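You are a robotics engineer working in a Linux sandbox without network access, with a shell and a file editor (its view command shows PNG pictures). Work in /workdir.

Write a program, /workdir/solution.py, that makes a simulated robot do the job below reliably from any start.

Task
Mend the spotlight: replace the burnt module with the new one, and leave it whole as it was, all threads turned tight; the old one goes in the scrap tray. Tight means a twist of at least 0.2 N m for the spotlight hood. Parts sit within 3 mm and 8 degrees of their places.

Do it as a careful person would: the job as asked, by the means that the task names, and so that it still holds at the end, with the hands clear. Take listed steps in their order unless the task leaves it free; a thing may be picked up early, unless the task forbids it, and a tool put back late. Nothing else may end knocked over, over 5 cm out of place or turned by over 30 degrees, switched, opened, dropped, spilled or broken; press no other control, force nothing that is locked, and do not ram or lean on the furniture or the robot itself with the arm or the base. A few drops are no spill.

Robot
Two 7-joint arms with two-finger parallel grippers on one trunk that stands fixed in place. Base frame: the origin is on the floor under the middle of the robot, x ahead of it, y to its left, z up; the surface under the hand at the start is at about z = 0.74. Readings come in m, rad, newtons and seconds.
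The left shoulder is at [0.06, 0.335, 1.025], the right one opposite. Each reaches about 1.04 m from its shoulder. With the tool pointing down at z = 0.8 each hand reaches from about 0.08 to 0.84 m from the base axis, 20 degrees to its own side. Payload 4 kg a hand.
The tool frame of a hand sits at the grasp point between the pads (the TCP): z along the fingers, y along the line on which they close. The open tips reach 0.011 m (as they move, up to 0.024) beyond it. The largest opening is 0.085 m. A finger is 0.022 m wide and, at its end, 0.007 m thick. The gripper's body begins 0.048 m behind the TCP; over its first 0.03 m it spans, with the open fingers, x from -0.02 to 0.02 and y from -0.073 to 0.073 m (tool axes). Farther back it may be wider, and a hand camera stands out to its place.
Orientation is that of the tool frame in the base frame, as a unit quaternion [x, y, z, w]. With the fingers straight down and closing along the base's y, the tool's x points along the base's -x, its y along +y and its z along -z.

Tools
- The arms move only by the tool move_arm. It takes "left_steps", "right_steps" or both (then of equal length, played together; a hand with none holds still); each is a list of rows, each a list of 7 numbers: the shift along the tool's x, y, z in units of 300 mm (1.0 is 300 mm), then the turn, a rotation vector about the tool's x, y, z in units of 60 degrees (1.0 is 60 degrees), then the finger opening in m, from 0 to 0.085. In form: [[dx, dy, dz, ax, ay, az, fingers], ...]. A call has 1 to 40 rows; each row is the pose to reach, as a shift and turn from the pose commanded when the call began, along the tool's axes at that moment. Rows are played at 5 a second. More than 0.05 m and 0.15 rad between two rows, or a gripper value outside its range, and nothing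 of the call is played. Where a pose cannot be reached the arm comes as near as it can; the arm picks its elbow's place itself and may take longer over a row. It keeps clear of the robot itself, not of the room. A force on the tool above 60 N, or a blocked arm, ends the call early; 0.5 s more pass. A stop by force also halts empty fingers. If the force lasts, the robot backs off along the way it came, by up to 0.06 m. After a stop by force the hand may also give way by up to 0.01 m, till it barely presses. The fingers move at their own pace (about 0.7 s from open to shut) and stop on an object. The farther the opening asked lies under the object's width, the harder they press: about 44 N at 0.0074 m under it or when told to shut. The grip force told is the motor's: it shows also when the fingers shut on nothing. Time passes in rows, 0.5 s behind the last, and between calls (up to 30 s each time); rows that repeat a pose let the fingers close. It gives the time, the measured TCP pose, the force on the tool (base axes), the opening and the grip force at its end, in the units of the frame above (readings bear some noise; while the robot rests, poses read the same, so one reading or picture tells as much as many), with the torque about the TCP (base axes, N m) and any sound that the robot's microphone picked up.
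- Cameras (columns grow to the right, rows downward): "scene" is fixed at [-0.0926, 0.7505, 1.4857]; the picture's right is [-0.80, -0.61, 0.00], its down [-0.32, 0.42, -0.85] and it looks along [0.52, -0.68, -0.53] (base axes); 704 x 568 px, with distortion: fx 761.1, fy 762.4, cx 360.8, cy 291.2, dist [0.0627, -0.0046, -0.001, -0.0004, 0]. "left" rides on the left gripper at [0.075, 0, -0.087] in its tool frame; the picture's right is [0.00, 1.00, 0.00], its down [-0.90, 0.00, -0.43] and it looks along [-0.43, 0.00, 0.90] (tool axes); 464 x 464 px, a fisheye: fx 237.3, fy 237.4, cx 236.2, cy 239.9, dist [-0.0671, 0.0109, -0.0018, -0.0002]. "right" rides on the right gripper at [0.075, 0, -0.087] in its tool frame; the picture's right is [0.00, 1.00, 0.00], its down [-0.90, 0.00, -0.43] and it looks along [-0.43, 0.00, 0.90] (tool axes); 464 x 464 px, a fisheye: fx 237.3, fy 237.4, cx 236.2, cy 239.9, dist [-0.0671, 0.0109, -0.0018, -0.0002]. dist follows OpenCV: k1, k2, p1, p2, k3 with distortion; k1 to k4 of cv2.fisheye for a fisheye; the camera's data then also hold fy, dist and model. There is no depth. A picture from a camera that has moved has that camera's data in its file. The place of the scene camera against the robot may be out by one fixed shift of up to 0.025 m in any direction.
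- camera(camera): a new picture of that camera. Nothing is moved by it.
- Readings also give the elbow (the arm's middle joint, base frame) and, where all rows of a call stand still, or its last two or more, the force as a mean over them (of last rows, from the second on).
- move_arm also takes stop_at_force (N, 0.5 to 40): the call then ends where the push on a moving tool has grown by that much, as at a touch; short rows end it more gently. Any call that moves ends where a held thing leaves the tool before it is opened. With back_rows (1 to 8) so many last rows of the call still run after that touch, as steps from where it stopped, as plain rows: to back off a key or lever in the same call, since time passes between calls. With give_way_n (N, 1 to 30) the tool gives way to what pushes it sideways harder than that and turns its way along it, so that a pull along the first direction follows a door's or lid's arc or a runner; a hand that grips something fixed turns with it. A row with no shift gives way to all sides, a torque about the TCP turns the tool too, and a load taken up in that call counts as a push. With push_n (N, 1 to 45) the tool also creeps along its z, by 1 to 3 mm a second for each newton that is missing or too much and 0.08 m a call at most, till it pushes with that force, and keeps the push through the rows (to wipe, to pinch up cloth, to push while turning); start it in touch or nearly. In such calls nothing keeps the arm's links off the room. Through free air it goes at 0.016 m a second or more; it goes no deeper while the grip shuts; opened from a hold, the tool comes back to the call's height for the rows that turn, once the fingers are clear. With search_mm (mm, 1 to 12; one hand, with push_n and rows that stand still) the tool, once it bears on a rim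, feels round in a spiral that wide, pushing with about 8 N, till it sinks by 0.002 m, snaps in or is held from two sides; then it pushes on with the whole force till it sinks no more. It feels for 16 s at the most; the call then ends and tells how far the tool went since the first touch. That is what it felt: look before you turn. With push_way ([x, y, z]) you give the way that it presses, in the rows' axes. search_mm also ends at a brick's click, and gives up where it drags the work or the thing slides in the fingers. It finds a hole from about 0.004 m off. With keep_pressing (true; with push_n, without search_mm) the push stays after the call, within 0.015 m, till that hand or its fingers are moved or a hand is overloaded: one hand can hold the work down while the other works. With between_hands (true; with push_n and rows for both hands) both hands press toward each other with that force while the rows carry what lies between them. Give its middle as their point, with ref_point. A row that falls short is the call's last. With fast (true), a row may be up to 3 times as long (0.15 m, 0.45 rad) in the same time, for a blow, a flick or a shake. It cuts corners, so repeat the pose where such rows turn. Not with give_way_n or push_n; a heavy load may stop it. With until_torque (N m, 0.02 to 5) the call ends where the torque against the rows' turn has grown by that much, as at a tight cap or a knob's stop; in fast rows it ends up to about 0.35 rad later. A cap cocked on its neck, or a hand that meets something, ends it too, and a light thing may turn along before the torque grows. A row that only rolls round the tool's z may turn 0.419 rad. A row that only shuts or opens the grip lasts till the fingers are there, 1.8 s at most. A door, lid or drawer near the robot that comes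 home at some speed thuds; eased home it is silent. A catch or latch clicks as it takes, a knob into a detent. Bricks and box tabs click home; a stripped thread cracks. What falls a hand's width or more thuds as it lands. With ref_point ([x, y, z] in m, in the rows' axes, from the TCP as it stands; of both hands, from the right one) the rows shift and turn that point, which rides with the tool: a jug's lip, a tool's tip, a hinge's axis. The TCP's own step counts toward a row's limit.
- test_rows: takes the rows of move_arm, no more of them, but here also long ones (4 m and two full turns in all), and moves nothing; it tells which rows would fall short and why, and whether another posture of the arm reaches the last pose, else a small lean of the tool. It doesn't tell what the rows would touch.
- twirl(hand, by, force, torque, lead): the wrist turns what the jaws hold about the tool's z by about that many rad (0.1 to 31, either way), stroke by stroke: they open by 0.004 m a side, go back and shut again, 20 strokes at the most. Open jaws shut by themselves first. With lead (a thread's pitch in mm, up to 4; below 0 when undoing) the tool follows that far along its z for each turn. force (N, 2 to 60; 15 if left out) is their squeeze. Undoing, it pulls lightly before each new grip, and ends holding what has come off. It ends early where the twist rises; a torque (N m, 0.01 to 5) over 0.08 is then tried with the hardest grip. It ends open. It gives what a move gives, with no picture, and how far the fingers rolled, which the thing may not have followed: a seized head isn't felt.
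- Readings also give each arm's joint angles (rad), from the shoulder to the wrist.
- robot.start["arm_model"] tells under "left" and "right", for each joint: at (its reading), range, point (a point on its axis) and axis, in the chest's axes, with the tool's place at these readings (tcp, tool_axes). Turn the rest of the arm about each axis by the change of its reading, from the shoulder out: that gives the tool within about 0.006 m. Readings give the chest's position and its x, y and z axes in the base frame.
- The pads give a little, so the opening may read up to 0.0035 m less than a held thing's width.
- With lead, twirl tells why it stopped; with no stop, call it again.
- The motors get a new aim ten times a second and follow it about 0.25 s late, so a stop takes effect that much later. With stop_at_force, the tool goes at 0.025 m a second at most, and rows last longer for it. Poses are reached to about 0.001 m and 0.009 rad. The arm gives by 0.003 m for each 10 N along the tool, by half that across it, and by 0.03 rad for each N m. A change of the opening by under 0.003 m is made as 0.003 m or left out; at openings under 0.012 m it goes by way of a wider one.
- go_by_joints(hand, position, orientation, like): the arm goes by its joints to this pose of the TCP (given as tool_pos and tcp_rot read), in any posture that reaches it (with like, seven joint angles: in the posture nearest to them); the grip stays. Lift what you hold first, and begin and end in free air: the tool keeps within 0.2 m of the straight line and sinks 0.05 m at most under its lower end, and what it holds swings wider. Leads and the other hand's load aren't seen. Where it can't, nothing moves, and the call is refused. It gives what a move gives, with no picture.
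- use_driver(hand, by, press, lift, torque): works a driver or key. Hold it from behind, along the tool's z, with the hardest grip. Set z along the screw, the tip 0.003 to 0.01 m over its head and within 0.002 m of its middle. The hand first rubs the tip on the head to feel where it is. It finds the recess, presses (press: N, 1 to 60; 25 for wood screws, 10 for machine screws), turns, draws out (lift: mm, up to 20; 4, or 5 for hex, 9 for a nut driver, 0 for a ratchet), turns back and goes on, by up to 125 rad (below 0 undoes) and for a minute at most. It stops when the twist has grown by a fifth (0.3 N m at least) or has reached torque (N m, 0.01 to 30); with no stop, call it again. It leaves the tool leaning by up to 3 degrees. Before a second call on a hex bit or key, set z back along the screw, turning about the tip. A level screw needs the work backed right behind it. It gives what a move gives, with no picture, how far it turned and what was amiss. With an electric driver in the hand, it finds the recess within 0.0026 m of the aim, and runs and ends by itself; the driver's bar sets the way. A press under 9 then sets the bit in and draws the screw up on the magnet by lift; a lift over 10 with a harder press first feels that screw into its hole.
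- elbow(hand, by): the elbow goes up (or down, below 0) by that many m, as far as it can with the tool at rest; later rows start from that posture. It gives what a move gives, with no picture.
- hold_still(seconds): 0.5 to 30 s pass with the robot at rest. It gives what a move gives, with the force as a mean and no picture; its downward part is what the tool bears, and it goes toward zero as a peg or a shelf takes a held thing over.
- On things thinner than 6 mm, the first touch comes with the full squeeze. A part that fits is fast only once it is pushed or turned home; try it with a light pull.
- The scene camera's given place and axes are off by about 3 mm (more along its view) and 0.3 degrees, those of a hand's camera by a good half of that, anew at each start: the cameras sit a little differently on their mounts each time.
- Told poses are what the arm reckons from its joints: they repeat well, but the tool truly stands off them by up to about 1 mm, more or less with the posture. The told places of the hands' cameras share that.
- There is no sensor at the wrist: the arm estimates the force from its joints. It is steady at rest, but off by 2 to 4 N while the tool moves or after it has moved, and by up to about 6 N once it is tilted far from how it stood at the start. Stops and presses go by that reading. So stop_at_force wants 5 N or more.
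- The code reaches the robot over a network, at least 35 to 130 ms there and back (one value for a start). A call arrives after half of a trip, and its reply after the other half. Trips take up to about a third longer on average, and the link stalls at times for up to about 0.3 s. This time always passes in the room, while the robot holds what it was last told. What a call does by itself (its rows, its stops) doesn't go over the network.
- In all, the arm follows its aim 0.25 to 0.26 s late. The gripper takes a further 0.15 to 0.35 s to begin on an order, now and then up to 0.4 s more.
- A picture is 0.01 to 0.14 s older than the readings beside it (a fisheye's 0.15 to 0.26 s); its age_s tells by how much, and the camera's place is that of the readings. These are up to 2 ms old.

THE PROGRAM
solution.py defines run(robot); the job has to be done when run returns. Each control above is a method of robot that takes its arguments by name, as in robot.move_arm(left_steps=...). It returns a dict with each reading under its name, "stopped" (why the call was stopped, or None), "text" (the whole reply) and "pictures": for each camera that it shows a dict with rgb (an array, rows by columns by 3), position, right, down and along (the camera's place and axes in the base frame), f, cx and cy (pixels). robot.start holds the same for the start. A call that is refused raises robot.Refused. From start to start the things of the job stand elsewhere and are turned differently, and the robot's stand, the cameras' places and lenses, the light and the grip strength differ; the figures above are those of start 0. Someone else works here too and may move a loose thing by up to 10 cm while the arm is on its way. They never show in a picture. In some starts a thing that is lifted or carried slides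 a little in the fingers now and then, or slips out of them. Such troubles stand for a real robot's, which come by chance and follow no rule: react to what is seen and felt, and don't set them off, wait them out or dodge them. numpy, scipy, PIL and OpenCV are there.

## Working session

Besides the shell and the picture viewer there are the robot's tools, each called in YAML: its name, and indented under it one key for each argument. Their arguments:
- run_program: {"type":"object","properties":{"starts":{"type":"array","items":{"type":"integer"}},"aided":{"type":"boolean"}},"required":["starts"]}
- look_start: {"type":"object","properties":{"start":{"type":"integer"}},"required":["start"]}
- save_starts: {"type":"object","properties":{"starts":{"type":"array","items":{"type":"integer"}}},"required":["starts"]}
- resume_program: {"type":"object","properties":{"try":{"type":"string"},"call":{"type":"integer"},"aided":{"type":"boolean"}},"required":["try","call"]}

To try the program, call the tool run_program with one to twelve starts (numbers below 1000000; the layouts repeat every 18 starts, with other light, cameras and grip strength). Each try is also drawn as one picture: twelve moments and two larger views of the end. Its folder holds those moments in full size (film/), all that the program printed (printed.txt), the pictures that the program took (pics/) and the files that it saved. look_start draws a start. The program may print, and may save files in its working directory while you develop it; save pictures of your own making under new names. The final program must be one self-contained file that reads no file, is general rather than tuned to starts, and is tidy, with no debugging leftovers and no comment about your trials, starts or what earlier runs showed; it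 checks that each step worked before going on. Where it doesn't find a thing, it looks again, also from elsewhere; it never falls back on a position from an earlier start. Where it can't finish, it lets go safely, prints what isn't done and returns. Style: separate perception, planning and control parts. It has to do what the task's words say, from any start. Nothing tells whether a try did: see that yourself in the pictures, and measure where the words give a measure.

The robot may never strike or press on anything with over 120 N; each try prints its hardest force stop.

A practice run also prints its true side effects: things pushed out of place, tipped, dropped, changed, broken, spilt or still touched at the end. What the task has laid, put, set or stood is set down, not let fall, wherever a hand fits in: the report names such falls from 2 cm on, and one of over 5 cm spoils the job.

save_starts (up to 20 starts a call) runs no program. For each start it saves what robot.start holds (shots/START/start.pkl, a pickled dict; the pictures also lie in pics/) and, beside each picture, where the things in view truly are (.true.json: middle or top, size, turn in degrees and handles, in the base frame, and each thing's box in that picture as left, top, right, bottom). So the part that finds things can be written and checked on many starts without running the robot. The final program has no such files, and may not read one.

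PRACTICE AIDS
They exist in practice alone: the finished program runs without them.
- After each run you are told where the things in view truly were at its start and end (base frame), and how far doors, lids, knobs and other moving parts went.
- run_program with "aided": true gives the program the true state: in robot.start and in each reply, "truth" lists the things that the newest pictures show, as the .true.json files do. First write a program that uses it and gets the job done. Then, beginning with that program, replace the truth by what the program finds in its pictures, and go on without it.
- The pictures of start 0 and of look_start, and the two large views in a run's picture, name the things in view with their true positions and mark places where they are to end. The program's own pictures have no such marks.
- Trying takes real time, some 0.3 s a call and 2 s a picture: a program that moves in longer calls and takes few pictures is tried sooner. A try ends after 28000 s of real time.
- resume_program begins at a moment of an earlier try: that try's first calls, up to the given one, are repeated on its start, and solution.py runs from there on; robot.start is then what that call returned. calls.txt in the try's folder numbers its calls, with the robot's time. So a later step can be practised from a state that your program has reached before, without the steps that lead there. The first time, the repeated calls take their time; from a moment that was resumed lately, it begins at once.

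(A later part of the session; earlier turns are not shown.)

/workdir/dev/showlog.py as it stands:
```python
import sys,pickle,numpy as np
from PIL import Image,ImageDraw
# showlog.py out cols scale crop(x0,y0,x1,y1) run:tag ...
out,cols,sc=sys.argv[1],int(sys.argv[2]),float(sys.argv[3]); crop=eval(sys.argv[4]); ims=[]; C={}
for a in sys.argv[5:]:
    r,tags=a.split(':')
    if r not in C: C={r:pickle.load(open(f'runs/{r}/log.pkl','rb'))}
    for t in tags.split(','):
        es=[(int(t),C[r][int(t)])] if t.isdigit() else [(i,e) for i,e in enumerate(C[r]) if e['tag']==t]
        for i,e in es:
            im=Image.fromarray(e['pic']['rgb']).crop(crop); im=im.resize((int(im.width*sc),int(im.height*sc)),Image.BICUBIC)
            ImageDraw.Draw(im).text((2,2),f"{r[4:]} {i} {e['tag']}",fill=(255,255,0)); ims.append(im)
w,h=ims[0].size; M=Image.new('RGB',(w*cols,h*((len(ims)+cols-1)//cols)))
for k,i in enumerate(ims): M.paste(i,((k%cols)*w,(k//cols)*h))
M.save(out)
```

run_program:
  starts: [0,3,6,8,11,13,17,7]
  aided: true

```text
start 0: the program ran to its end; ended at 359 s after 175 calls; force stops 0; side effects: none; picture: runs/012_start0/film.png
truly, at the start (base frame, m): spotlight body middle [0.549, -0.03, 0.777], turned -18.0 degrees; module middle [0.564, -0.197, 0.747], turned 76.0 degrees; spotlight lens middle [0.538, -0.062, 0.844], turned -18.0 degrees; spotlight hood middle [0.538, -0.062, 0.827], turned -18.0 degrees; scrap tray top [0.547, 0.182, 0.744], turned -100.0 degrees; scrap tray middle [0.547, 0.182, 0.756], turned -100.0 degrees
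truly, at the end (base frame, m): spotlight body middle [0.546, -0.032, 0.777], turned -24.0 degrees; spotlight lens middle [0.535, -0.063, 0.844], turned -13.0 degrees; spotlight hood middle [0.533, -0.063, 0.828], turned -21.0 degrees; burnt module middle [0.546, 0.183, 0.751], turned -43.0 degrees; scrap tray top [0.547, 0.182, 0.744], turned -100.0 degrees; scrap tray middle [0.547, 0.182, 0.756], turned -100.0 degrees
 row 21 (right hand): the torque grew by the amount asked; the commanded pose is now the measured one
305 do True 1067 -0.44 0.61 [ 0.1  1.2 -2.9] [-1.4  0.4  0.2] [ 0.538 -0.061  0.828] 12.0
  STOP 306.1 stopped in row 3 (right hand): the torque grew by the amount asked; the commanded pose is now the measured one
306 do True 1071 -0.32 0.71 [-0.1  1.3 -1.8] [-2.1  1.   0.4] [ 0.539 -0.061  0.828] 7.0
  STOP 311.8 stopped in row 3 (right hand): the torque grew by the amount asked; the commanded pose is now the measured one
312 do True 1073 -0.35 0.42 [-1.5  2.3 -1.4] [-2.3 -1.   0.8] [ 0.539 -0.062  0.828] 5.0
  STOP 312.8 stopped in row 3 (right hand): the torque grew by the amount asked; the commanded pose is now the measured one
313 do True 1078 -0.52 0.63 [-0.4  2.3 -2.7] [-2.9 -0.9  0.1] [ 0.537 -0.062  0.828] 4.0
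  STOP 313.8 stopped in row 3 (right hand): the torque grew by the amount asked; the commanded pose is now the measured one
314 do True 1082 -0.44 0.46 [ 1.3 -0.9 -2.7] [-2.7 -1.2 -0.8] [ 0.536 -0.063  0.828] 5.0
  STOP 314.9 stopped in row 3 (right hand): the torque grew by the amount asked; the commanded pose is now the measured one
315 do True 1086 -0.31 0.34 [-2.7  2.1 -2.3] [-3.8  1.2  0.6] [ 0.535 -0.062  0.828] 4.0
  STOP 315.9 stopped in row 3 (right hand): the torque grew by the amount asked; the commanded pose is now the measured one
316 do True 1090 -0.46 0.7 [ 1.2  0.8 -2.7] [-2.2 -1.4  0.1] [ 0.534 -0.063  0.828] 4.0
  STOP 316.9 stopped in row 3 (right hand): the torque grew by the amount asked; the commanded pose is now the measured one
317 do True 1095 -0.52 0.57 [ 1.4  1.9 -1.8] [-3.1 -0.2 -0.2] [ 0.534 -0.063  0.828] 4.0
318 tight -0.3 0.42 3.0
319 tight -0.07 0.37 4.0
320 tight 0.01 0.16 3.0
322 free -0.24 -0.1
344    hand shut burnt module [ 0.3  0.5 17.2] tilt 0 yaw -45 0.0416
346    hand up burnt module [ 0.4  0.8 16.7] tilt 0 yaw -45 0.0416
350    hand carried burnt module [ 0.7 -0.2 17.5] tilt 0 yaw -46 0.0416
352    hand carried burnt module [ 0.6  0.2 17.3] tilt 0 yaw -46 0.0416
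354 put tray True -0.0004 0.0416
359 end [('spotlight body', [0.546, -0.032, 0.777], -24.0, 0), ('module', [0.534, -0.063, 0.815], -23.0, 0), ('spotlight lens', [0.535, -0.063, 0.844], -13.0, 0), ('spotlight hood', [0.533, -0.063, 0.828], -21.0, 0), ('scrap tray', [0.547, 0.182, 0.756], -100.0, 0), ('leaflet', [0.844, -0.079, 0.873], -93.0, 0), ('reflector', [0.538, -0.061, 0.83], -8.0, 0), ('burnt module', [0.546, 0.183, 0.751], -43.0, 0)]

start 3: the program ran to its end; ended at 284 s after 163 calls; force stops 0; side effects: spot body is still touched; spot hood is still touched; picture: runs/012_start3/film.png
truly, at the start (base frame, m): spotlight body middle [0.621, -0.199, 0.777], turned -39.0 degrees; module middle [0.65, -0.066, 0.747], turned -91.0 degrees; spotlight lens middle [0.6, -0.225, 0.844], turned -39.0 degrees; spotlight hood middle [0.6, -0.225, 0.827], turned -39.0 degrees; scrap tray top [0.601, 0.232, 0.744], turned -110.0 degrees; scrap tray middle [0.601, 0.232, 0.756], turned -110.0 degrees
truly, at the end (base frame, m): spotlight body middle [0.62, -0.197, 0.778], turned -39.0 degrees; module middle [0.599, -0.222, 0.815], turned -39.0 degrees; reflector middle [0.625, -0.186, 0.793], turned -33.0 degrees; spotlight lens middle [0.712, -0.076, 0.746], turned -34.0 degrees; spotlight hood middle [0.599, -0.224, 0.875], turned 78.0 degrees; burnt module middle [0.399, -0.141, 0.747], turned -11.0 degrees; scrap tray top [0.601, 0.232, 0.744], turned -110.0 degrees; leaflet middle [0.858, -0.018, 0.873], turned -90.0 degrees; scrap tray middle [0.601, 0.232, 0.756], turned -110.0 degrees
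0006666666666663712 [-0.8  0.3 -6. ] [ 0.6   -0.224  0.833]
140 undo 0.13 0.01 [-1.4 -0.3  2. ] [ 3.  -2.2  0.6] 0.0576 [ 0.6   -0.225  0.834] -40.0
142 pull True 0.0030999999999996586 [ 0.4 -0.6 -4.4] [ 0.6   -0.225  0.835]
151 undo 0.13 -0.03 [-0.4 -0.5  0.3] [ 3.5 -1.4 -4.1] 0.0573 [ 0.601 -0.225  0.834] 80.0
152 pull False 0.007233333333332981 [ 0.2  0.8 -0.7] [ 0.601 -0.225  0.84 ]
152    hand off hood [ 0.6 -0.3 20.9] tilt 1 yaw -122 0.0573
154    hand up hood [ 0.7 -0.1 19.6] tilt 1 yaw -122 0.0573
158    hand carried hood [ 1.4 -0.2 19.8] tilt 1 yaw -122 0.0573
161 put hood True 0.0006 0.0573
170    hand shut lens and reflector [ 1.1  0.  12.5] tilt 0 yaw -21 0.0464
172    hand up lens and reflector [ 0.7 -0.2 12.1] tilt 0 yaw -21 0.0464
175    hand carried lens and reflector [ 0.8  0.4 12.8] tilt 0 yaw -15 0.0464
178 put optics True -0.0002 0.0464
187    hand shut burnt module [ 3.3 -0.4 17.4] tilt 0 yaw -21 0.0419
189    hand up burnt module [ 2.9  0.3 16.9] tilt 0 yaw -21 0.0419
189 old yaw -39.0 -39.0
192    hand carried burnt module [ 2.7  0.2 17. ] tilt 0 yaw -21 0.0419
194 put old True -0.0003 0.0419
196 aligned 0.14 [100.      29.5739]
204    hand shut new module [ 1.  -0.6 17.5] tilt 0 yaw -21 0.0419
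206    hand up new module [ 1.3 -0.6 17.8] tilt 0 yaw -21 0.0419
210    hand carried new module [ 1.7  0.4 17.2] tilt 0 yaw -21 0.0419
212    hand near new module [ 1.5 -0.4 17.1] tilt 0 yaw -21 0.0419
215 seat new 0.0 [ 0.601 -0.225  0.815] 0.0419
224    hand shut lens and reflector [ 1.1  0.2 14.1] tilt 0 yaw -15 0.0464
226    hand up lens and reflector [ 0.9 -0.2 14.2] tilt 0 yaw -15 0.0464
229    hand carried lens and reflector [ 1.4  0.6 13.8] tilt 0 yaw -15 0.0464
232    hand near lens and reflector [ 1.6 -0.6 14.3] tilt 0 yaw -15 0.0464
234 seat optics2 0.0015 [ 0.601 -0.224  0.83 ] 0.0464
244    hand shut hood [ 1.   0.5 20.1] tilt 0 yaw -122 0.0573
246    hand up hood [ 0.9  0.1 21. ] tilt 0 yaw -122 0.0573
250    hand carried hood [ 0.9 -0.6 26.6] tilt 1 yaw -124 0.057
252    hand near hood [ 1.2 -0.1 27.4] tilt 1 yaw -124 0.057
258 seat hood2 0.0181 [ 0.599 -0.225  0.838] 0.057
261    hand near hood [ 0.9  0.2 27. ] tilt 1 yaw -124 0.057
266 seat hood2 0.0177 [ 0.599 -0.225  0.838] 0.057
270    hand near hood [ 1.  -0.  27.2] tilt 1 yaw -124 0.057
275 seat hood2 0.0179 [ 0.598 -0.224  0.838] 0.057
278    hand near hood [ 1.1 -0.5 27.1] tilt 1 yaw -124 0.057
283 seat hood2 0.0182 [ 0.6   -0.224  0.838] 0.057
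TROUBLE 283.9 not seated

start 6: the program ran to its end; ended at 399 s after 204 calls; force stops 0; side effects: none; picture: runs/012_start6/film.png
truly, at the start (base frame, m): spotlight body middle [0.676, -0.115, 0.777], turned -109.0 degrees; module middle [0.555, -0.059, 0.747], turned 98.0 degrees; spotlight lens middle [0.644, -0.104, 0.844], turned -109.0 degrees; spotlight hood middle [0.644, -0.104, 0.827], turned -109.0 degrees; scrap tray top [0.622, 0.197, 0.744], turned -56.0 degrees; scrap tray middle [0.622, 0.197, 0.756], turned -56.0 degrees
truly, at the end (base frame, m): spotlight body middle [0.673, -0.112, 0.777], turned -107.0 degrees; spotlight lens middle [0.642, -0.101, 0.844], turned -87.0 degrees; spotlight hood middle [0.641, -0.103, 0.827], turned -159.0 degrees; burnt module middle [0.622, 0.197, 0.751], turned -12.0 degrees; scrap tray top [0.622, 0.197, 0.744], turned -56.0 degrees; scrap tray middle [0.622, 0.197, 0.756], turned -56.0 degrees
 asked; the commanded pose is now the measured one
337 do True 1071 -0.21 0.69 [ 2.9  1.1 -0.5] [ 1.6 -1.2 -1.6] [ 0.645 -0.105  0.828] -45.0
  STOP 342.3 stopped in row 3 (right hand): the torque grew by the amount asked; the commanded pose is now the measured one
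342 do True 1076 -0.22 0.44 [ 1.9 -1.7 -0.4] [-0.4 -1.4  0.1] [ 0.644 -0.104  0.828] -48.0
  STOP 343.4 stopped in row 3 (right hand): the torque grew by the amount asked; the commanded pose is now the measured one
343 do True 1083 -0.33 0.62 [2.1 0.7 1.9] [-0.2 -1.2 -0.2] [ 0.643 -0.104  0.828] -50.0
  STOP 344.6 stopped in row 3 (right hand): the torque grew by the amount asked; the commanded pose is now the measured one
345 do True 1087 -0.45 0.65 [3.1 0.6 0.7] [-1.4 -1.4  0. ] [ 0.643 -0.104  0.828] -49.0
  STOP 345.7 stopped in row 3 (right hand): the torque grew by the amount asked; the commanded pose is now the measured one
346 do True 1096 -0.33 0.41 [1.8 1.7 2.8] [-1.4 -1.2  2. ] [ 0.643 -0.104  0.827] -52.0
  STOP 346.6 stopped in row 2 (right hand): the torque grew by the amount asked; the commanded pose is now the measured one
347 do True 1097 -0.12 0.44 [ 0.8 -0.8 -0.6] [-0.8 -2.4  0. ] [ 0.642 -0.104  0.827] -52.0
  STOP 347.6 stopped in row 2 (right hand): the torque grew by the amount asked; the commanded pose is now the measured one
348 do True 1098 -0.04 0.44 [-0.4 -0.9  2.8] [ 0.5 -1.3 -0.3] [ 0.641 -0.103  0.827] -52.0
  STOP 348.5 stopped in row 2 (right hand): the torque grew by the amount asked; the commanded pose is now the measured one
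348 do True 1100 -0.27 0.45 [0.9 0.7 1.1] [-3.2  0.1  3.6] [ 0.641 -0.102  0.827] -53.0
349 tight 0.18 0.43 -52.0
350 tight 0.29 0.19 -52.0
351 tight 0.62 0.14 -53.0
353 free -0.04 0.3
373 turned [-19. -17.] -0.11 rel -52.0 -52.0
385    hand shut burnt module [ 0.1 -0.4 16.7] tilt 0 yaw -18 0.042
387    hand up burnt module [-0.9 -0.7 16.9] tilt 0 yaw -18 0.042
390    hand carried burnt module [-0.6  0.6 16.5] tilt 0 yaw -18 0.042
392    hand carried burnt module [ 0.   0.2 16.4] tilt 0 yaw -18 0.042
395 put tray True -0.0007 0.042
399 end [('spotlight body', [0.673, -0.112, 0.777], -107.0, 0), ('module', [0.642, -0.102, 0.815], -107.0, 0), ('spotlight lens', [0.642, -0.101, 0.844], -87.0, 0), ('spotlight hood', [0.641, -0.103, 0.827], -159.0, 0), ('scrap tray', [0.622, 0.197, 0.756], -56.0, 0), ('leaflet', [0.882, -0.048, 0.873], -90.0, 0), ('reflector', [0.644, -0.103, 0.83], -18.0, 0), ('burnt module', [0.622, 0.197, 0.751], -12.0, 0)]

start 8: the program ran to its end; ended at 375 s after 195 calls; force stops 0; side effects: none; picture: runs/012_start8/film.png
truly, at the start (base frame, m): spotlight body middle [0.576, -0.019, 0.777], turned -161.0 degrees; module middle [0.742, 0.043, 0.747], turned 110.0 degrees; spotlight lens middle [0.565, 0.012, 0.844], turned -161.0 degrees; spotlight hood middle [0.565, 0.012, 0.827], turned -161.0 degrees; scrap tray top [0.664, 0.264, 0.744], turned -64.0 degrees; scrap tray middle [0.664, 0.264, 0.756], turned -64.0 degrees
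truly, at the end (base frame, m): spotlight body middle [0.575, -0.021, 0.777], turned -166.0 degrees; spotlight lens middle [0.567, 0.01, 0.844], turned 145.0 degrees; spotlight hood middle [0.567, 0.011, 0.828], turned 60.0 degrees; burnt module middle [0.664, 0.264, 0.751], turned -5.0 degrees; scrap tray top [0.664, 0.264, 0.744], turned -64.0 degrees; scrap tray middle [0.664, 0.264, 0.756], turned -64.0 degrees
0.16 -0.02 [ 0.3 -2.2 -0.1] [0.7 1.3 1.2] [0.564 0.013 0.829] 152.0
316 do False 960 0.07 -0.14 [-1.1 -2.2  2.5] [1.4 1.3 0.5] [0.565 0.013 0.828] 31.0
324 do False 1080 0.17 -0.18 [-0.3 -3.3 -0.3] [1.7 2.3 1.5] [0.564 0.013 0.828] 272.0
  STOP 331.1 stopped in row 10 (left hand): the torque grew by the amount asked; the commanded pose is now the measured one
331 do True 1128 0.2 0.08 [1.4 0.1 0. ] [-2.  -0.5  1.7] [0.564 0.013 0.828] 225.0
  STOP 332.0 stopped in row 2 (left hand): the torque grew by the amount asked; the commanded pose is now the measured one
332 do True 1129 0.01 0.06 [3.4 0.5 1.5] [0.9 0.9 0.4] [0.565 0.013 0.828] 225.0
  STOP 333.0 stopped in row 2 (left hand): the torque grew by the amount asked; the commanded pose is now the measured one
333 do True 1131 0.23 -0.37 [0.4 0.  1.3] [1.4 2.3 0.2] [0.565 0.012 0.828] 225.0
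  STOP 333.9 stopped in row 2 (left hand): the torque grew by the amount asked; the commanded pose is now the measured one
334 do True 1133 0.05 0.29 [0.4 0.1 0.1] [ 0.3  0.1 -0.2] [0.566 0.012 0.828] 225.0
  STOP 334.8 stopped in row 3 (left hand): the torque grew by the amount asked; the commanded pose is now the measured one
335 do True 1136 0.01 0.08 [-2.7  0.5  2.1] [ 2.2 -1.   0. ] [0.567 0.012 0.828] 228.0
  STOP 335.9 stopped in row 3 (left hand): the torque grew by the amount asked; the commanded pose is now the measured one
336 do True 1142 0.02 0.09 [1.1 0.6 0.1] [0.2 0.5 2.3] [0.566 0.012 0.828] 227.0
  STOP 336.9 stopped in row 3 (left hand): the torque grew by the amount asked; the commanded pose is now the measured one
337 do True 1145 -0.14 0.16 [-0.9 -0.1 -0.3] [ 1.1 -2.8  2. ] [0.567 0.011 0.828] 226.0
338 tight -0.09 0.03 227.0
339 tight 0.31 -0.21 226.0
340 tight 0.39 -0.48 226.0
342 free 0.1 -0.07
356    hand shut burnt module [-0.6 -0.1 17.8] tilt 0 yaw -18 0.042
358    hand up burnt module [-0.2  0.4 18. ] tilt 0 yaw -18 0.042
365    hand carried burnt module [-0.2 -0.8 17.4] tilt 1 yaw -17 0.042
368    hand carried burnt module [ 0.3 -0.1 17.5] tilt 1 yaw -18 0.042
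370 put tray True 0.0004 0.042
374 end [('spotlight body', [0.575, -0.021, 0.777], -166.0, 0), ('module', [0.567, 0.011, 0.815], -166.0, 0), ('spotlight lens', [0.567, 0.01, 0.844], 145.0, 0), ('spotlight hood', [0.567, 0.011, 0.828], 60.0, 0), ('scrap tray', [0.664, 0.264, 0.756], -64.0, 0), ('leaflet', [0.901, -0.014, 0.873], -87.0, 0), ('reflector', [0.564, 0.012, 0.83], 149.0, 0), ('burnt module', [0.664, 0.264, 0.751], -5.0, 0)]

start 11: the program crashed; ended at 18 s after 4 calls; force stops 0; side effects: none; picture: runs/012_start11/film.png
truly, at the start (base frame, m): spotlight body middle [0.743, 0.112, 0.777], turned -69.0 degrees; module middle [0.682, -0.094, 0.747], turned -40.0 degrees; spotlight lens middle [0.712, 0.1, 0.844], turned -69.0 degrees; spotlight hood middle [0.712, 0.1, 0.827], turned -69.0 degrees; scrap tray top [0.67, 0.312, 0.744], turned -60.0 degrees; scrap tray middle [0.67, 0.312, 0.756], turned -60.0 degrees
truly, at the end (base frame, m): spotlight body middle [0.743, 0.112, 0.777], turned -69.0 degrees; module middle [0.682, -0.094, 0.747], turned -40.0 degrees; spotlight lens middle [0.712, 0.1, 0.844], turned -69.0 degrees; spotlight hood middle [0.712, 0.1, 0.827], turned -69.0 degrees; scrap tray top [0.67, 0.312, 0.744], turned -60.0 degrees; scrap tray middle [0.67, 0.312, 0.756], turned -60.0 degrees
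16 posture left [ 0.04   0.312 -0.445  1.623  0.33   0.967  2.543]
18 posture right [ 0.017  0.316 -0.473  1.621  0.339  0.97   2.538]
Traceback (most recent call last):
  File "solution.py", line 465, in run
    try: job(L)
         ~~~^^^
  File "solution.py", line 480, in job
    lf=L.truth['leaflet']; e=unit(rad(lf['yaw'])); n=np.array([-e[1],e[0],0]); n*=np.sign(n[0])
       ~~~~~~~^^^^^^^^^^^
KeyError: 'leaflet'

start 13: the program ran to its end; ended at 386 s after 204 calls; force stops 0; side effects: none; picture: runs/012_start13/film.png
truly, at the start (base frame, m): spotlight body middle [0.512, -0.009, 0.777], turned -102.0 degrees; module middle [0.614, -0.251, 0.747], turned 7.0 degrees; spotlight lens middle [0.479, -0.002, 0.844], turned -102.0 degrees; spotlight hood middle [0.479, -0.002, 0.827], turned -102.0 degrees; scrap tray top [0.5, 0.163, 0.744], turned -98.0 degrees; scrap tray middle [0.5, 0.163, 0.756], turned -98.0 degrees; leaflet middle [0.803, -0.087, 0.873], turned -80.0 degrees
truly, at the end (base frame, m): spotlight body middle [0.511, -0.011, 0.777], turned -103.0 degrees; module middle [0.52, 0.039, 0.772], turned -155.0 degrees; reflector middle [0.525, 0.041, 0.757], turned 85.0 degrees; spotlight lens middle [0.563, 0.053, 0.746], turned 49.0 degrees; spotlight hood middle [0.479, -0.004, 0.828], turned 9.0 degrees; burnt module middle [0.5, 0.162, 0.751], turned 66.0 degrees; scrap tray top [0.5, 0.163, 0.744], turned -98.0 degrees; scrap tray middle [0.5, 0.163, 0.756], turned -98.0 degrees
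 amount asked; the commanded pose is now the measured one
328 do True 1071 -0.16 0.0 [-0.8 -0.4  0.3] [1.3 0.8 0.7] [ 0.477 -0.003  0.828] 119.0
  STOP 334.3 stopped in row 4 (left hand): the torque grew by the amount asked; the commanded pose is now the measured one
334 do True 1080 -0.36 0.19 [-0.5  1.4  0.1] [ 2.2 -3.4 -0.2] [ 0.478 -0.003  0.827] 112.0
  STOP 335.2 stopped in row 2 (left hand): the torque grew by the amount asked; the commanded pose is now the measured one
335 do True 1082 -0.2 0.29 [-0.7  3.5 -0.1] [-0.6 -1.8  1.1] [ 0.478 -0.003  0.828] 112.0
  STOP 336.2 stopped in row 3 (left hand): the torque grew by the amount asked; the commanded pose is now the measured one
336 do True 1086 -0.23 0.08 [-3.7 -0.1  0.4] [ 1.7  0.  -0.2] [ 0.479 -0.003  0.828] 114.0
  STOP 337.6 stopped in row 3 (left hand): the torque grew by the amount asked; the commanded pose is now the measured one
338 do True 1097 -0.25 0.11 [-0.7  2.2  0.9] [-0.8 -0.7  1.5] [ 0.479 -0.003  0.827] 110.0
  STOP 338.5 stopped in row 2 (left hand): the torque grew by the amount asked; the commanded pose is now the measured one
338 do True 1098 -0.21 -0.04 [-2.   2.3  0.8] [ 0.4 -0.2  2.2] [ 0.479 -0.004  0.828] 111.0
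  STOP 339.4 stopped in row 2 (left hand): the torque grew by the amount asked; the commanded pose is now the measured one
339 do True 1100 0.1 -0.09 [-1.1  2.3  0.9] [-0.8 -0.6  0.3] [ 0.48  -0.003  0.827] 111.0
  STOP 340.2 stopped in row 2 (left hand): the torque grew by the amount asked; the commanded pose is now the measured one
340 do True 1101 0.0 0.04 [-1.2  0.1  0.3] [ 0.3 -0.2  0.3] [ 0.48  -0.003  0.827] 110.0
341 tight 0.15 0.11 111.0
342 tight 0.67 -0.31 111.0
343 tight 0.9 -0.54 110.0
345 free -0.13 0.03
364 turned [-12. -13.] 0.04 rel 111.0 112.0
371    hand shut burnt module [-0.4  0.  17.2] tilt 0 yaw 67 0.0416
373    hand up burnt module [-0.2 -0.3 17. ] tilt 0 yaw 67 0.0416
378    hand carried burnt module [ 0.2 -0.4 17.6] tilt 1 yaw 67 0.0416
380    hand carried burnt module [-0.4 -0.6 16.7] tilt 1 yaw 67 0.0416
382 put tray True -0.0007 0.0416
386 end [('spotlight body', [0.511, -0.011, 0.777], -103.0, 0), ('module', [0.52, 0.039, 0.772], -155.0, 163), ('spotlight lens', [0.563, 0.053, 0.746], 49.0, 180), ('spotlight hood', [0.479, -0.004, 0.828], 9.0, 0), ('scrap tray', [0.5, 0.163, 0.756], -98.0, 0), ('leaflet', [0.803, -0.087, 0.873], -80.0, 0), ('reflector', [0.525, 0.041, 0.757], 85.0, 163), ('burnt module', [0.5, 0.162, 0.751], 66.0, 0)]

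start 17: the program ran to its end; ended at 226 s after 124 calls; force stops 0; side effects: spot body is still touched; picture: runs/012_start17/film.png
truly, at the start (base frame, m): spotlight body middle [0.635, -0.034, 0.777], turned -103.0 degrees; module middle [0.495, -0.183, 0.747], turned -26.0 degrees; spotlight lens middle [0.602, -0.026, 0.844], turned -103.0 degrees; spotlight hood middle [0.602, -0.026, 0.827], turned -103.0 degrees; scrap tray top [0.681, 0.23, 0.744], turned -126.0 degrees; scrap tray middle [0.681, 0.23, 0.756], turned -126.0 degrees
truly, at the end (base frame, m): spotlight body middle [0.609, -0.059, 0.778], turned -168.0 degrees; module middle [0.602, -0.026, 0.815], turned -168.0 degrees; reflector middle [0.361, -0.021, 0.751], turned 176.0 degrees; spotlight lens middle [0.36, -0.021, 0.765], turned 177.0 degrees; spotlight hood middle [0.54, 0.061, 0.767], turned 46.0 degrees; burnt module middle [0.441, 0.099, 0.747], turned -166.0 degrees; scrap tray top [0.681, 0.23, 0.744], turned -126.0 degrees; leaflet middle [0.879, -0.122, 0.873], turned -87.0 degrees; scrap tray middle [0.681, 0.23, 0.756], turned -126.0 degrees
[ 1.6 -0.5  1.1] [ 0.977  0.894  0.723  2.093  0.778 -0.436  1.888]
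58 calib [ 0.864  1.028  0.869  0.834 -0.714  1.51  -1.597]
63 calib [ 0.255  1.192 -1.288  0.799  1.108  1.639  1.843]
66 calib [ 0.684  0.944  0.286  0.824 -0.23   1.396  0.284]
73 undo -0.09 -0.07 [ 1.  -0.3  2.9] [2.3 0.5 0.9] 0.0569 [ 0.602 -0.026  0.828] -48.0
81 undo -0.28 0.15 [0.1 0.7 0.5] [ 1.5 -0.3  1. ] 0.0576 [ 0.602 -0.027  0.829] 72.0
89 undo 0.11 0.15 [0.  0.  1.6] [1.1 1.1 1. ] 0.058 [ 0.602 -0.026  0.829] -168.0
97 undo -0.04 -0.07 [0.8 0.6 2. ] [2.6 0.7 0.8] 0.0569 [ 0.602 -0.026  0.83 ] -48.0
105 undo -0.03 0.07 [ 2.4 -0.4  1.2] [1.3 1.1 0.8] 0.0576 [ 0.602 -0.027  0.831] 72.0
113 undo -0.16 0.2 [ 1.9 -1.4  1.8] [0.7 0.7 1. ] 0.058 [ 0.602 -0.026  0.831] -168.0
121 undo 0.04 0.07 [ 1.   1.5 -0.2] [1.9 0.4 0.7] 0.0569 [ 0.602 -0.026  0.832] -48.0
129 undo -0.16 0.02 [0.4 0.  1.3] [ 1.6 -0.6  1.1] 0.0576 [ 0.602 -0.026  0.833] 72.0
130 pull True 0.00016666666666642627 [-0.1  0.1 -3.2] [ 0.602 -0.026  0.833]
140 undo -0.03 0.18 [0.8 0.4 2.1] [-1.4 -1.6  1.6] 0.058 [ 0.602 -0.026  0.834] -168.0
141 pull True 0.0018999999999996797 [ 1.8 -0.6 -2.3] [ 0.602 -0.026  0.835]
151 undo -0.23 0.11 [0.3 0.1 1. ] [ 0.2 -1.4 -0.5] 0.0569 [ 0.602 -0.026  0.834] -48.0
152 pull False 0.007033333333333003 [ 0.4 -0.9 -2.2] [ 0.602 -0.026  0.841]
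152    hand off hood [-1.4 -0.4 19.7] tilt 1 yaw 56 0.0569
154    hand up hood [-1.2  0.2 19.8] tilt 1 yaw 56 0.0569
161    hand carried hood [ 0.  -0.4 23.2] tilt 1 yaw 57 0.0569
163 put hood True 0.0038 0.0569
172    hand shut lens and reflector [ 0.2 -0.9 12.2] tilt 0 yaw -154 0.0468
174    hand up lens and reflector [-0.2 -0.4 12.2] tilt 0 yaw -154 0.0468
179    hand carried lens and reflector [-0.6 -0.4 12.4] tilt 0 yaw -154 0.0468
181 put optics True -0.0003 0.0468
190    hand shut burnt module [-0.3 -0.6 17.5] tilt 1 yaw -154 0.0415
192    hand up burnt module [-0.3 -1.1 17. ] tilt 1 yaw -154 0.0415
192 old yaw -168.0 -168.0
196    hand carried burnt module [-1.1 -0.8 17.7] tilt 0 yaw -154 0.0415
198 put old True -0.0001 0.0415
200 aligned 0.21 [ 30.     265.6507]
206    hand shut new module [-0.4 -0.8 17.6] tilt 0 yaw -41 0.0415
208    hand up new module [-0.2 -1.  17.3] tilt 0 yaw -41 0.0415
214    hand carried new module [-1.  -0.1 18.2] tilt 0 yaw -41 0.0415
217    hand near new module [-1.3 -0.2 17. ] tilt 0 yaw -41 0.0415
220 seat new 0.0003 [ 0.603 -0.026  0.815] 0.0415
TROUBLE 225.9 the left hand did not get to [ 0.361 -0.021  0.816]

start 7: the program ran to its end; ended at 403 s after 206 calls; force stops 0; side effects: none; picture: runs/012_start7/film.png
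truly, at the start (base frame, m): spotlight body middle [0.544, -0.004, 0.777], turned -126.0 degrees; module middle [0.562, -0.161, 0.747], turned 108.0 degrees; spotlight lens middle [0.517, 0.015, 0.844], turned -126.0 degrees; spotlight hood middle [0.517, 0.015, 0.827], turned -126.0 degrees; scrap tray top [0.553, 0.267, 0.744], turned -54.0 degrees; scrap tray middle [0.553, 0.267, 0.756], turned -54.0 degrees; leaflet middle [0.831, -0.05, 0.873], turned -87.0 degrees
truly, at the end (base frame, m): spotlight body middle [0.544, -0.005, 0.777], turned -127.0 degrees; spotlight lens middle [0.518, 0.013, 0.844], turned 163.0 degrees; spotlight hood middle [0.518, 0.015, 0.828], turned -17.0 degrees; burnt module middle [0.552, 0.267, 0.751], turned 86.0 degrees; scrap tray top [0.553, 0.267, 0.744], turned -54.0 degrees; scrap tray middle [0.553, 0.267, 0.756], turned -54.0 degrees
): the torque grew by the amount asked; the commanded pose is now the measured one
345 do True 1070 -0.35 0.38 [ 0.4  0.1 -2.1] [0.7 0.  2.3] [0.516 0.016 0.828] 118.0
  STOP 350.2 stopped in row 4 (left hand): the torque grew by the amount asked; the commanded pose is now the measured one
350 do True 1074 -0.27 0.43 [-1.9  1.4  0.6] [-1.  -1.8  6. ] [0.516 0.015 0.828] 113.0
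  STOP 351.3 stopped in row 3 (left hand): the torque grew by the amount asked; the commanded pose is now the measured one
351 do True 1078 -0.15 0.42 [-0.1 -0.5 -0.5] [-0.1 -0.5  5.2] [0.517 0.015 0.828] 110.0
  STOP 352.3 stopped in row 3 (left hand): the torque grew by the amount asked; the commanded pose is now the measured one
352 do True 1081 -0.16 0.09 [ 0.4  1.  -1.3] [-0.9  0.2  3.9] [0.517 0.015 0.828] 111.0
  STOP 353.4 stopped in row 3 (left hand): the torque grew by the amount asked; the commanded pose is now the measured one
353 do True 1086 -0.31 0.33 [-0.6 -0.2 -1.4] [-0.9 -0.7  3.6] [0.518 0.015 0.828] 110.0
  STOP 354.4 stopped in row 3 (left hand): the torque grew by the amount asked; the commanded pose is now the measured one
354 do True 1089 -0.29 0.53 [-0.5  1.4 -0.9] [-0.5 -0.4  4.4] [0.517 0.015 0.828] 111.0
  STOP 355.5 stopped in row 3 (left hand): the torque grew by the amount asked; the commanded pose is now the measured one
356 do True 1094 -0.36 0.32 [-3.9 -0.9  0.3] [2.2 0.3 4.2] [0.518 0.015 0.828] 113.0
  STOP 356.6 stopped in row 3 (left hand): the torque grew by the amount asked; the commanded pose is now the measured one
357 do True 1101 -0.2 0.35 [-1.5  0.8 -2.1] [ 0.6 -1.   3.1] [0.518 0.015 0.828] 111.0
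358 tight -0.13 0.33 111.0
359 tight 0.25 0.05 110.0
360 tight 0.3 -0.15 110.0
362 free -0.08 0.46
379 turned [-36. -37.] -0.1 rel 110.0 110.0
386    hand shut burnt module [-0.3 -0.5 17.6] tilt 0 yaw 73 0.0421
389    hand up burnt module [-0.2  0.3 17.3] tilt 0 yaw 73 0.0421
393    hand carried burnt module [-0.9 -0.6 17.8] tilt 1 yaw 74 0.0421
395    hand carried burnt module [-0.7 -0.6 17.9] tilt 1 yaw 74 0.0421
398 put tray True 0.0002 0.0421
403 end [('spotlight body', [0.544, -0.005, 0.777], -127.0, 0), ('module', [0.518, 0.014, 0.815], -127.0, 0), ('spotlight lens', [0.518, 0.013, 0.844], 163.0, 0), ('spotlight hood', [0.518, 0.015, 0.828], -17.0, 0), ('scrap tray', [0.553, 0.267, 0.756], -54.0, 0), ('leaflet', [0.831, -0.05, 0.873], -87.0, 0), ('reflector', [0.515, 0.014, 0.83], 149.0, 0), ('burnt module', [0.552, 0.267, 0.751], 86.0, 0)]
```

```bash
cd /workdir; grep -v "^[0-9]* \(undo\|do\|calib\|tight\) \|STOP.*torque" runs/012_start13/printed.txt | cut -c1-150 | sed -n 1,200p | awk 'NR>8' | grep -v "hand shut\|pull" | head -50; for s in 0 3 6 7 8 17; do echo == $s; grep -i "moved\|lost\|!!\|fetch\|worker\|turned\|TROUBLE\|posture" runs/012_start$s/printed.txt | cut -c1-160; done
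```

```text
19 LOST new module
22 {'spotlight body': {'name': 'spotlight body', 'centre': [0.512, -0.009, 0.777], 'size': [0.1, 0.125, 0.075], 'yaw': -102.0, 'tilt': 0, 'foot_top_z'
35 turned [-52. -52.] 0.1 rel 0.0 0.0
46 hold 0.036 [-0.6  0.2  1. ] [ 0.632  0.749  0.297  2.297  0.585 -0.581  2.728]
140    hand off hood [ 0.3  0.4 20.3] tilt 0 yaw 87 0.0581
142    hand up hood [-0.5 -0.2 20.7] tilt 0 yaw 87 0.0581
150    hand carried hood [-0.  0. 20.] tilt 1 yaw 87 0.0581
152 put hood True 0.0013 0.0581
163    hand up lens and reflector [-1.1  0.4 13.4] tilt 0 yaw -153 0.0469
166    hand carried lens and reflector [-1.3 -0.1 13.3] tilt 0 yaw -153 0.0469
168 put optics True 0.0005 0.0469
180    hand up burnt module [-1.5 -0.5 16.9] tilt 0 yaw -153 0.0416
180 old yaw -142.0 -142.0
183    hand carried burnt module [-1.5 -0.5 17.4] tilt 0 yaw -153 0.0416
186 put old True -0.0006 0.0416
187 aligned 2.05 [90.     64.3918]
196    hand up new module [-0.4 -0.2 17.1] tilt 0 yaw 12 0.0416
199    hand carried new module [-0.9  0.1 17.2] tilt 0 yaw 13 0.0416
202    hand near new module [-0.6 -0.3 16.8] tilt 0 yaw 13 0.0416
205 seat new -0.0006 [ 0.477 -0.003  0.815] 0.0416
216    hand up lens and reflector [-0.2 -0.3 13.3] tilt 0 yaw 127 0.0465
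219    hand carried lens and reflector [-0.3  0.1 13.1] tilt 0 yaw 128 0.0465
221    hand near lens and reflector [-0.5 -0.5 13.5] tilt 0 yaw 128 0.0465
223 seat optics2 0.0007 [ 0.478 -0.003  0.83 ] 0.0465
235    hand up hood [-1.1  0.3 19.4] tilt 0 yaw 76 0.0571
241    hand carried hood [-1.5  0.3 23.6] tilt 0 yaw 78 0.0568
243    hand near hood [-1.8 -0.2 23.2] tilt 0 yaw 78 0.0568
248 seat hood2 0.0102 [ 0.477 -0.003  0.834] 0.0568
248 hood on 0.15 0.0
345 free -0.13 0.03
364 turned [-12. -13.] 0.04 rel 111.0 112.0
373    hand up burnt module [-0.2 -0.3 17. ] tilt 0 yaw 67 0.0416
378    hand carried burnt module [ 0.2 -0.4 17.6] tilt 1 yaw 67 0.0416
380    hand carried burnt module [-0.4 -0.6 16.7] tilt 1 yaw 67 0.0416
382 put tray True -0.0007 0.0416
386 end [('spotlight body', [0.511, -0.011, 0.777], -103.0, 0), ('module', [0.52, 0.039, 0.772], -155.0, 163), ('spotlight lens', [0.563, 0.053, 0.746
== 0
2 posture left [ 0.009  0.323 -0.492  1.618  0.353  0.979  2.52 ]
5 posture right [ 0.012  0.319 -0.478  1.62   0.337  0.974  2.538]
5 worker right [72. 72.] False
158 MOVED new module [ 0.564 -0.197  0.74 ] [ 0.623 -0.178  0.74 ]
== 3
3 posture left [ 0.045  0.316 -0.44   1.616  0.328  0.976  2.543]
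8 posture right [ 0.023  0.318 -0.466  1.618  0.333  0.974  2.541]
8 worker right [51. 51.] True
8 fetch right
15 MOVED new module [ 0.65  -0.066  0.74 ] [ 0.708 -0.08   0.74 ]
19 MOVED new module [ 0.708 -0.08   0.74 ] [ 0.728 -0.085  0.74 ]
35 put fetch True 0.0001 0.0416
TROUBLE 283.9 not seated
== 6
2 posture left [ 0.01   0.323 -0.482  1.614  0.34   0.979  2.534]
5 posture right [ 0.014  0.321 -0.476  1.616  0.337  0.976  2.541]
5 worker right [-19.  51.] False
5 fetch right
22 put fetch True -0.0001 0.0416
40 turned [51. 51.] -0.07 rel 0.0 0.0
373 turned [-19. -17.] -0.11 rel -52.0 -52.0
== 7
2 posture left [ 0.017  0.323 -0.476  1.611  0.342  0.984  2.534]
4 posture right [ 0.014  0.318 -0.478  1.621  0.339  0.97   2.538]
4 worker left [-36. -51.] False
4 fetch left
24 put fetch True 0.0003 0.0421
37 turned [-51. -51.] 0.07 rel 0.0 0.0
379 turned [-36. -37.] -0.1 rel 110.0 110.0
== 8
2 posture left [ 0.014  0.321 -0.478  1.618  0.339  0.974  2.536]
5 posture right [ 0.007  0.326 -0.492  1.611  0.351  0.986  2.524]
5 worker left [-71. -71.] False
5 fetch left
23 put fetch True 0.0005 0.0415
== 17
2 posture left [ 0.009  0.323 -0.485  1.614  0.342  0.981  2.534]
5 posture right [ 0.009  0.319 -0.485  1.62   0.342  0.972  2.531]
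5 worker left [-13. -78.] False
5 fetch left
12 MOVED new module [ 0.495 -0.183  0.74 ] [ 0.445 -0.108  0.74 ]
26 put fetch True 0.0001 0.0415
42 turned [-78. -78.] 0.03 rel 0.0 0.0
TROUBLE 225.9 the left hand did not get to [ 0.361 -0.021  0.816]
```

```bash
cd /workdir && python3 dev/showlog.py /tmp/a.png 6 0.8 "(76,100,396,420)" 012_start13:new_over,new_near,new_done,optics2_up,optics2_over,optics2_near,optics_done,hood2_over,hood2_near 012_start3:optics2_over,optics2_near,optics_done,hood2_up,hood2_over
```

```text
(no output)
```

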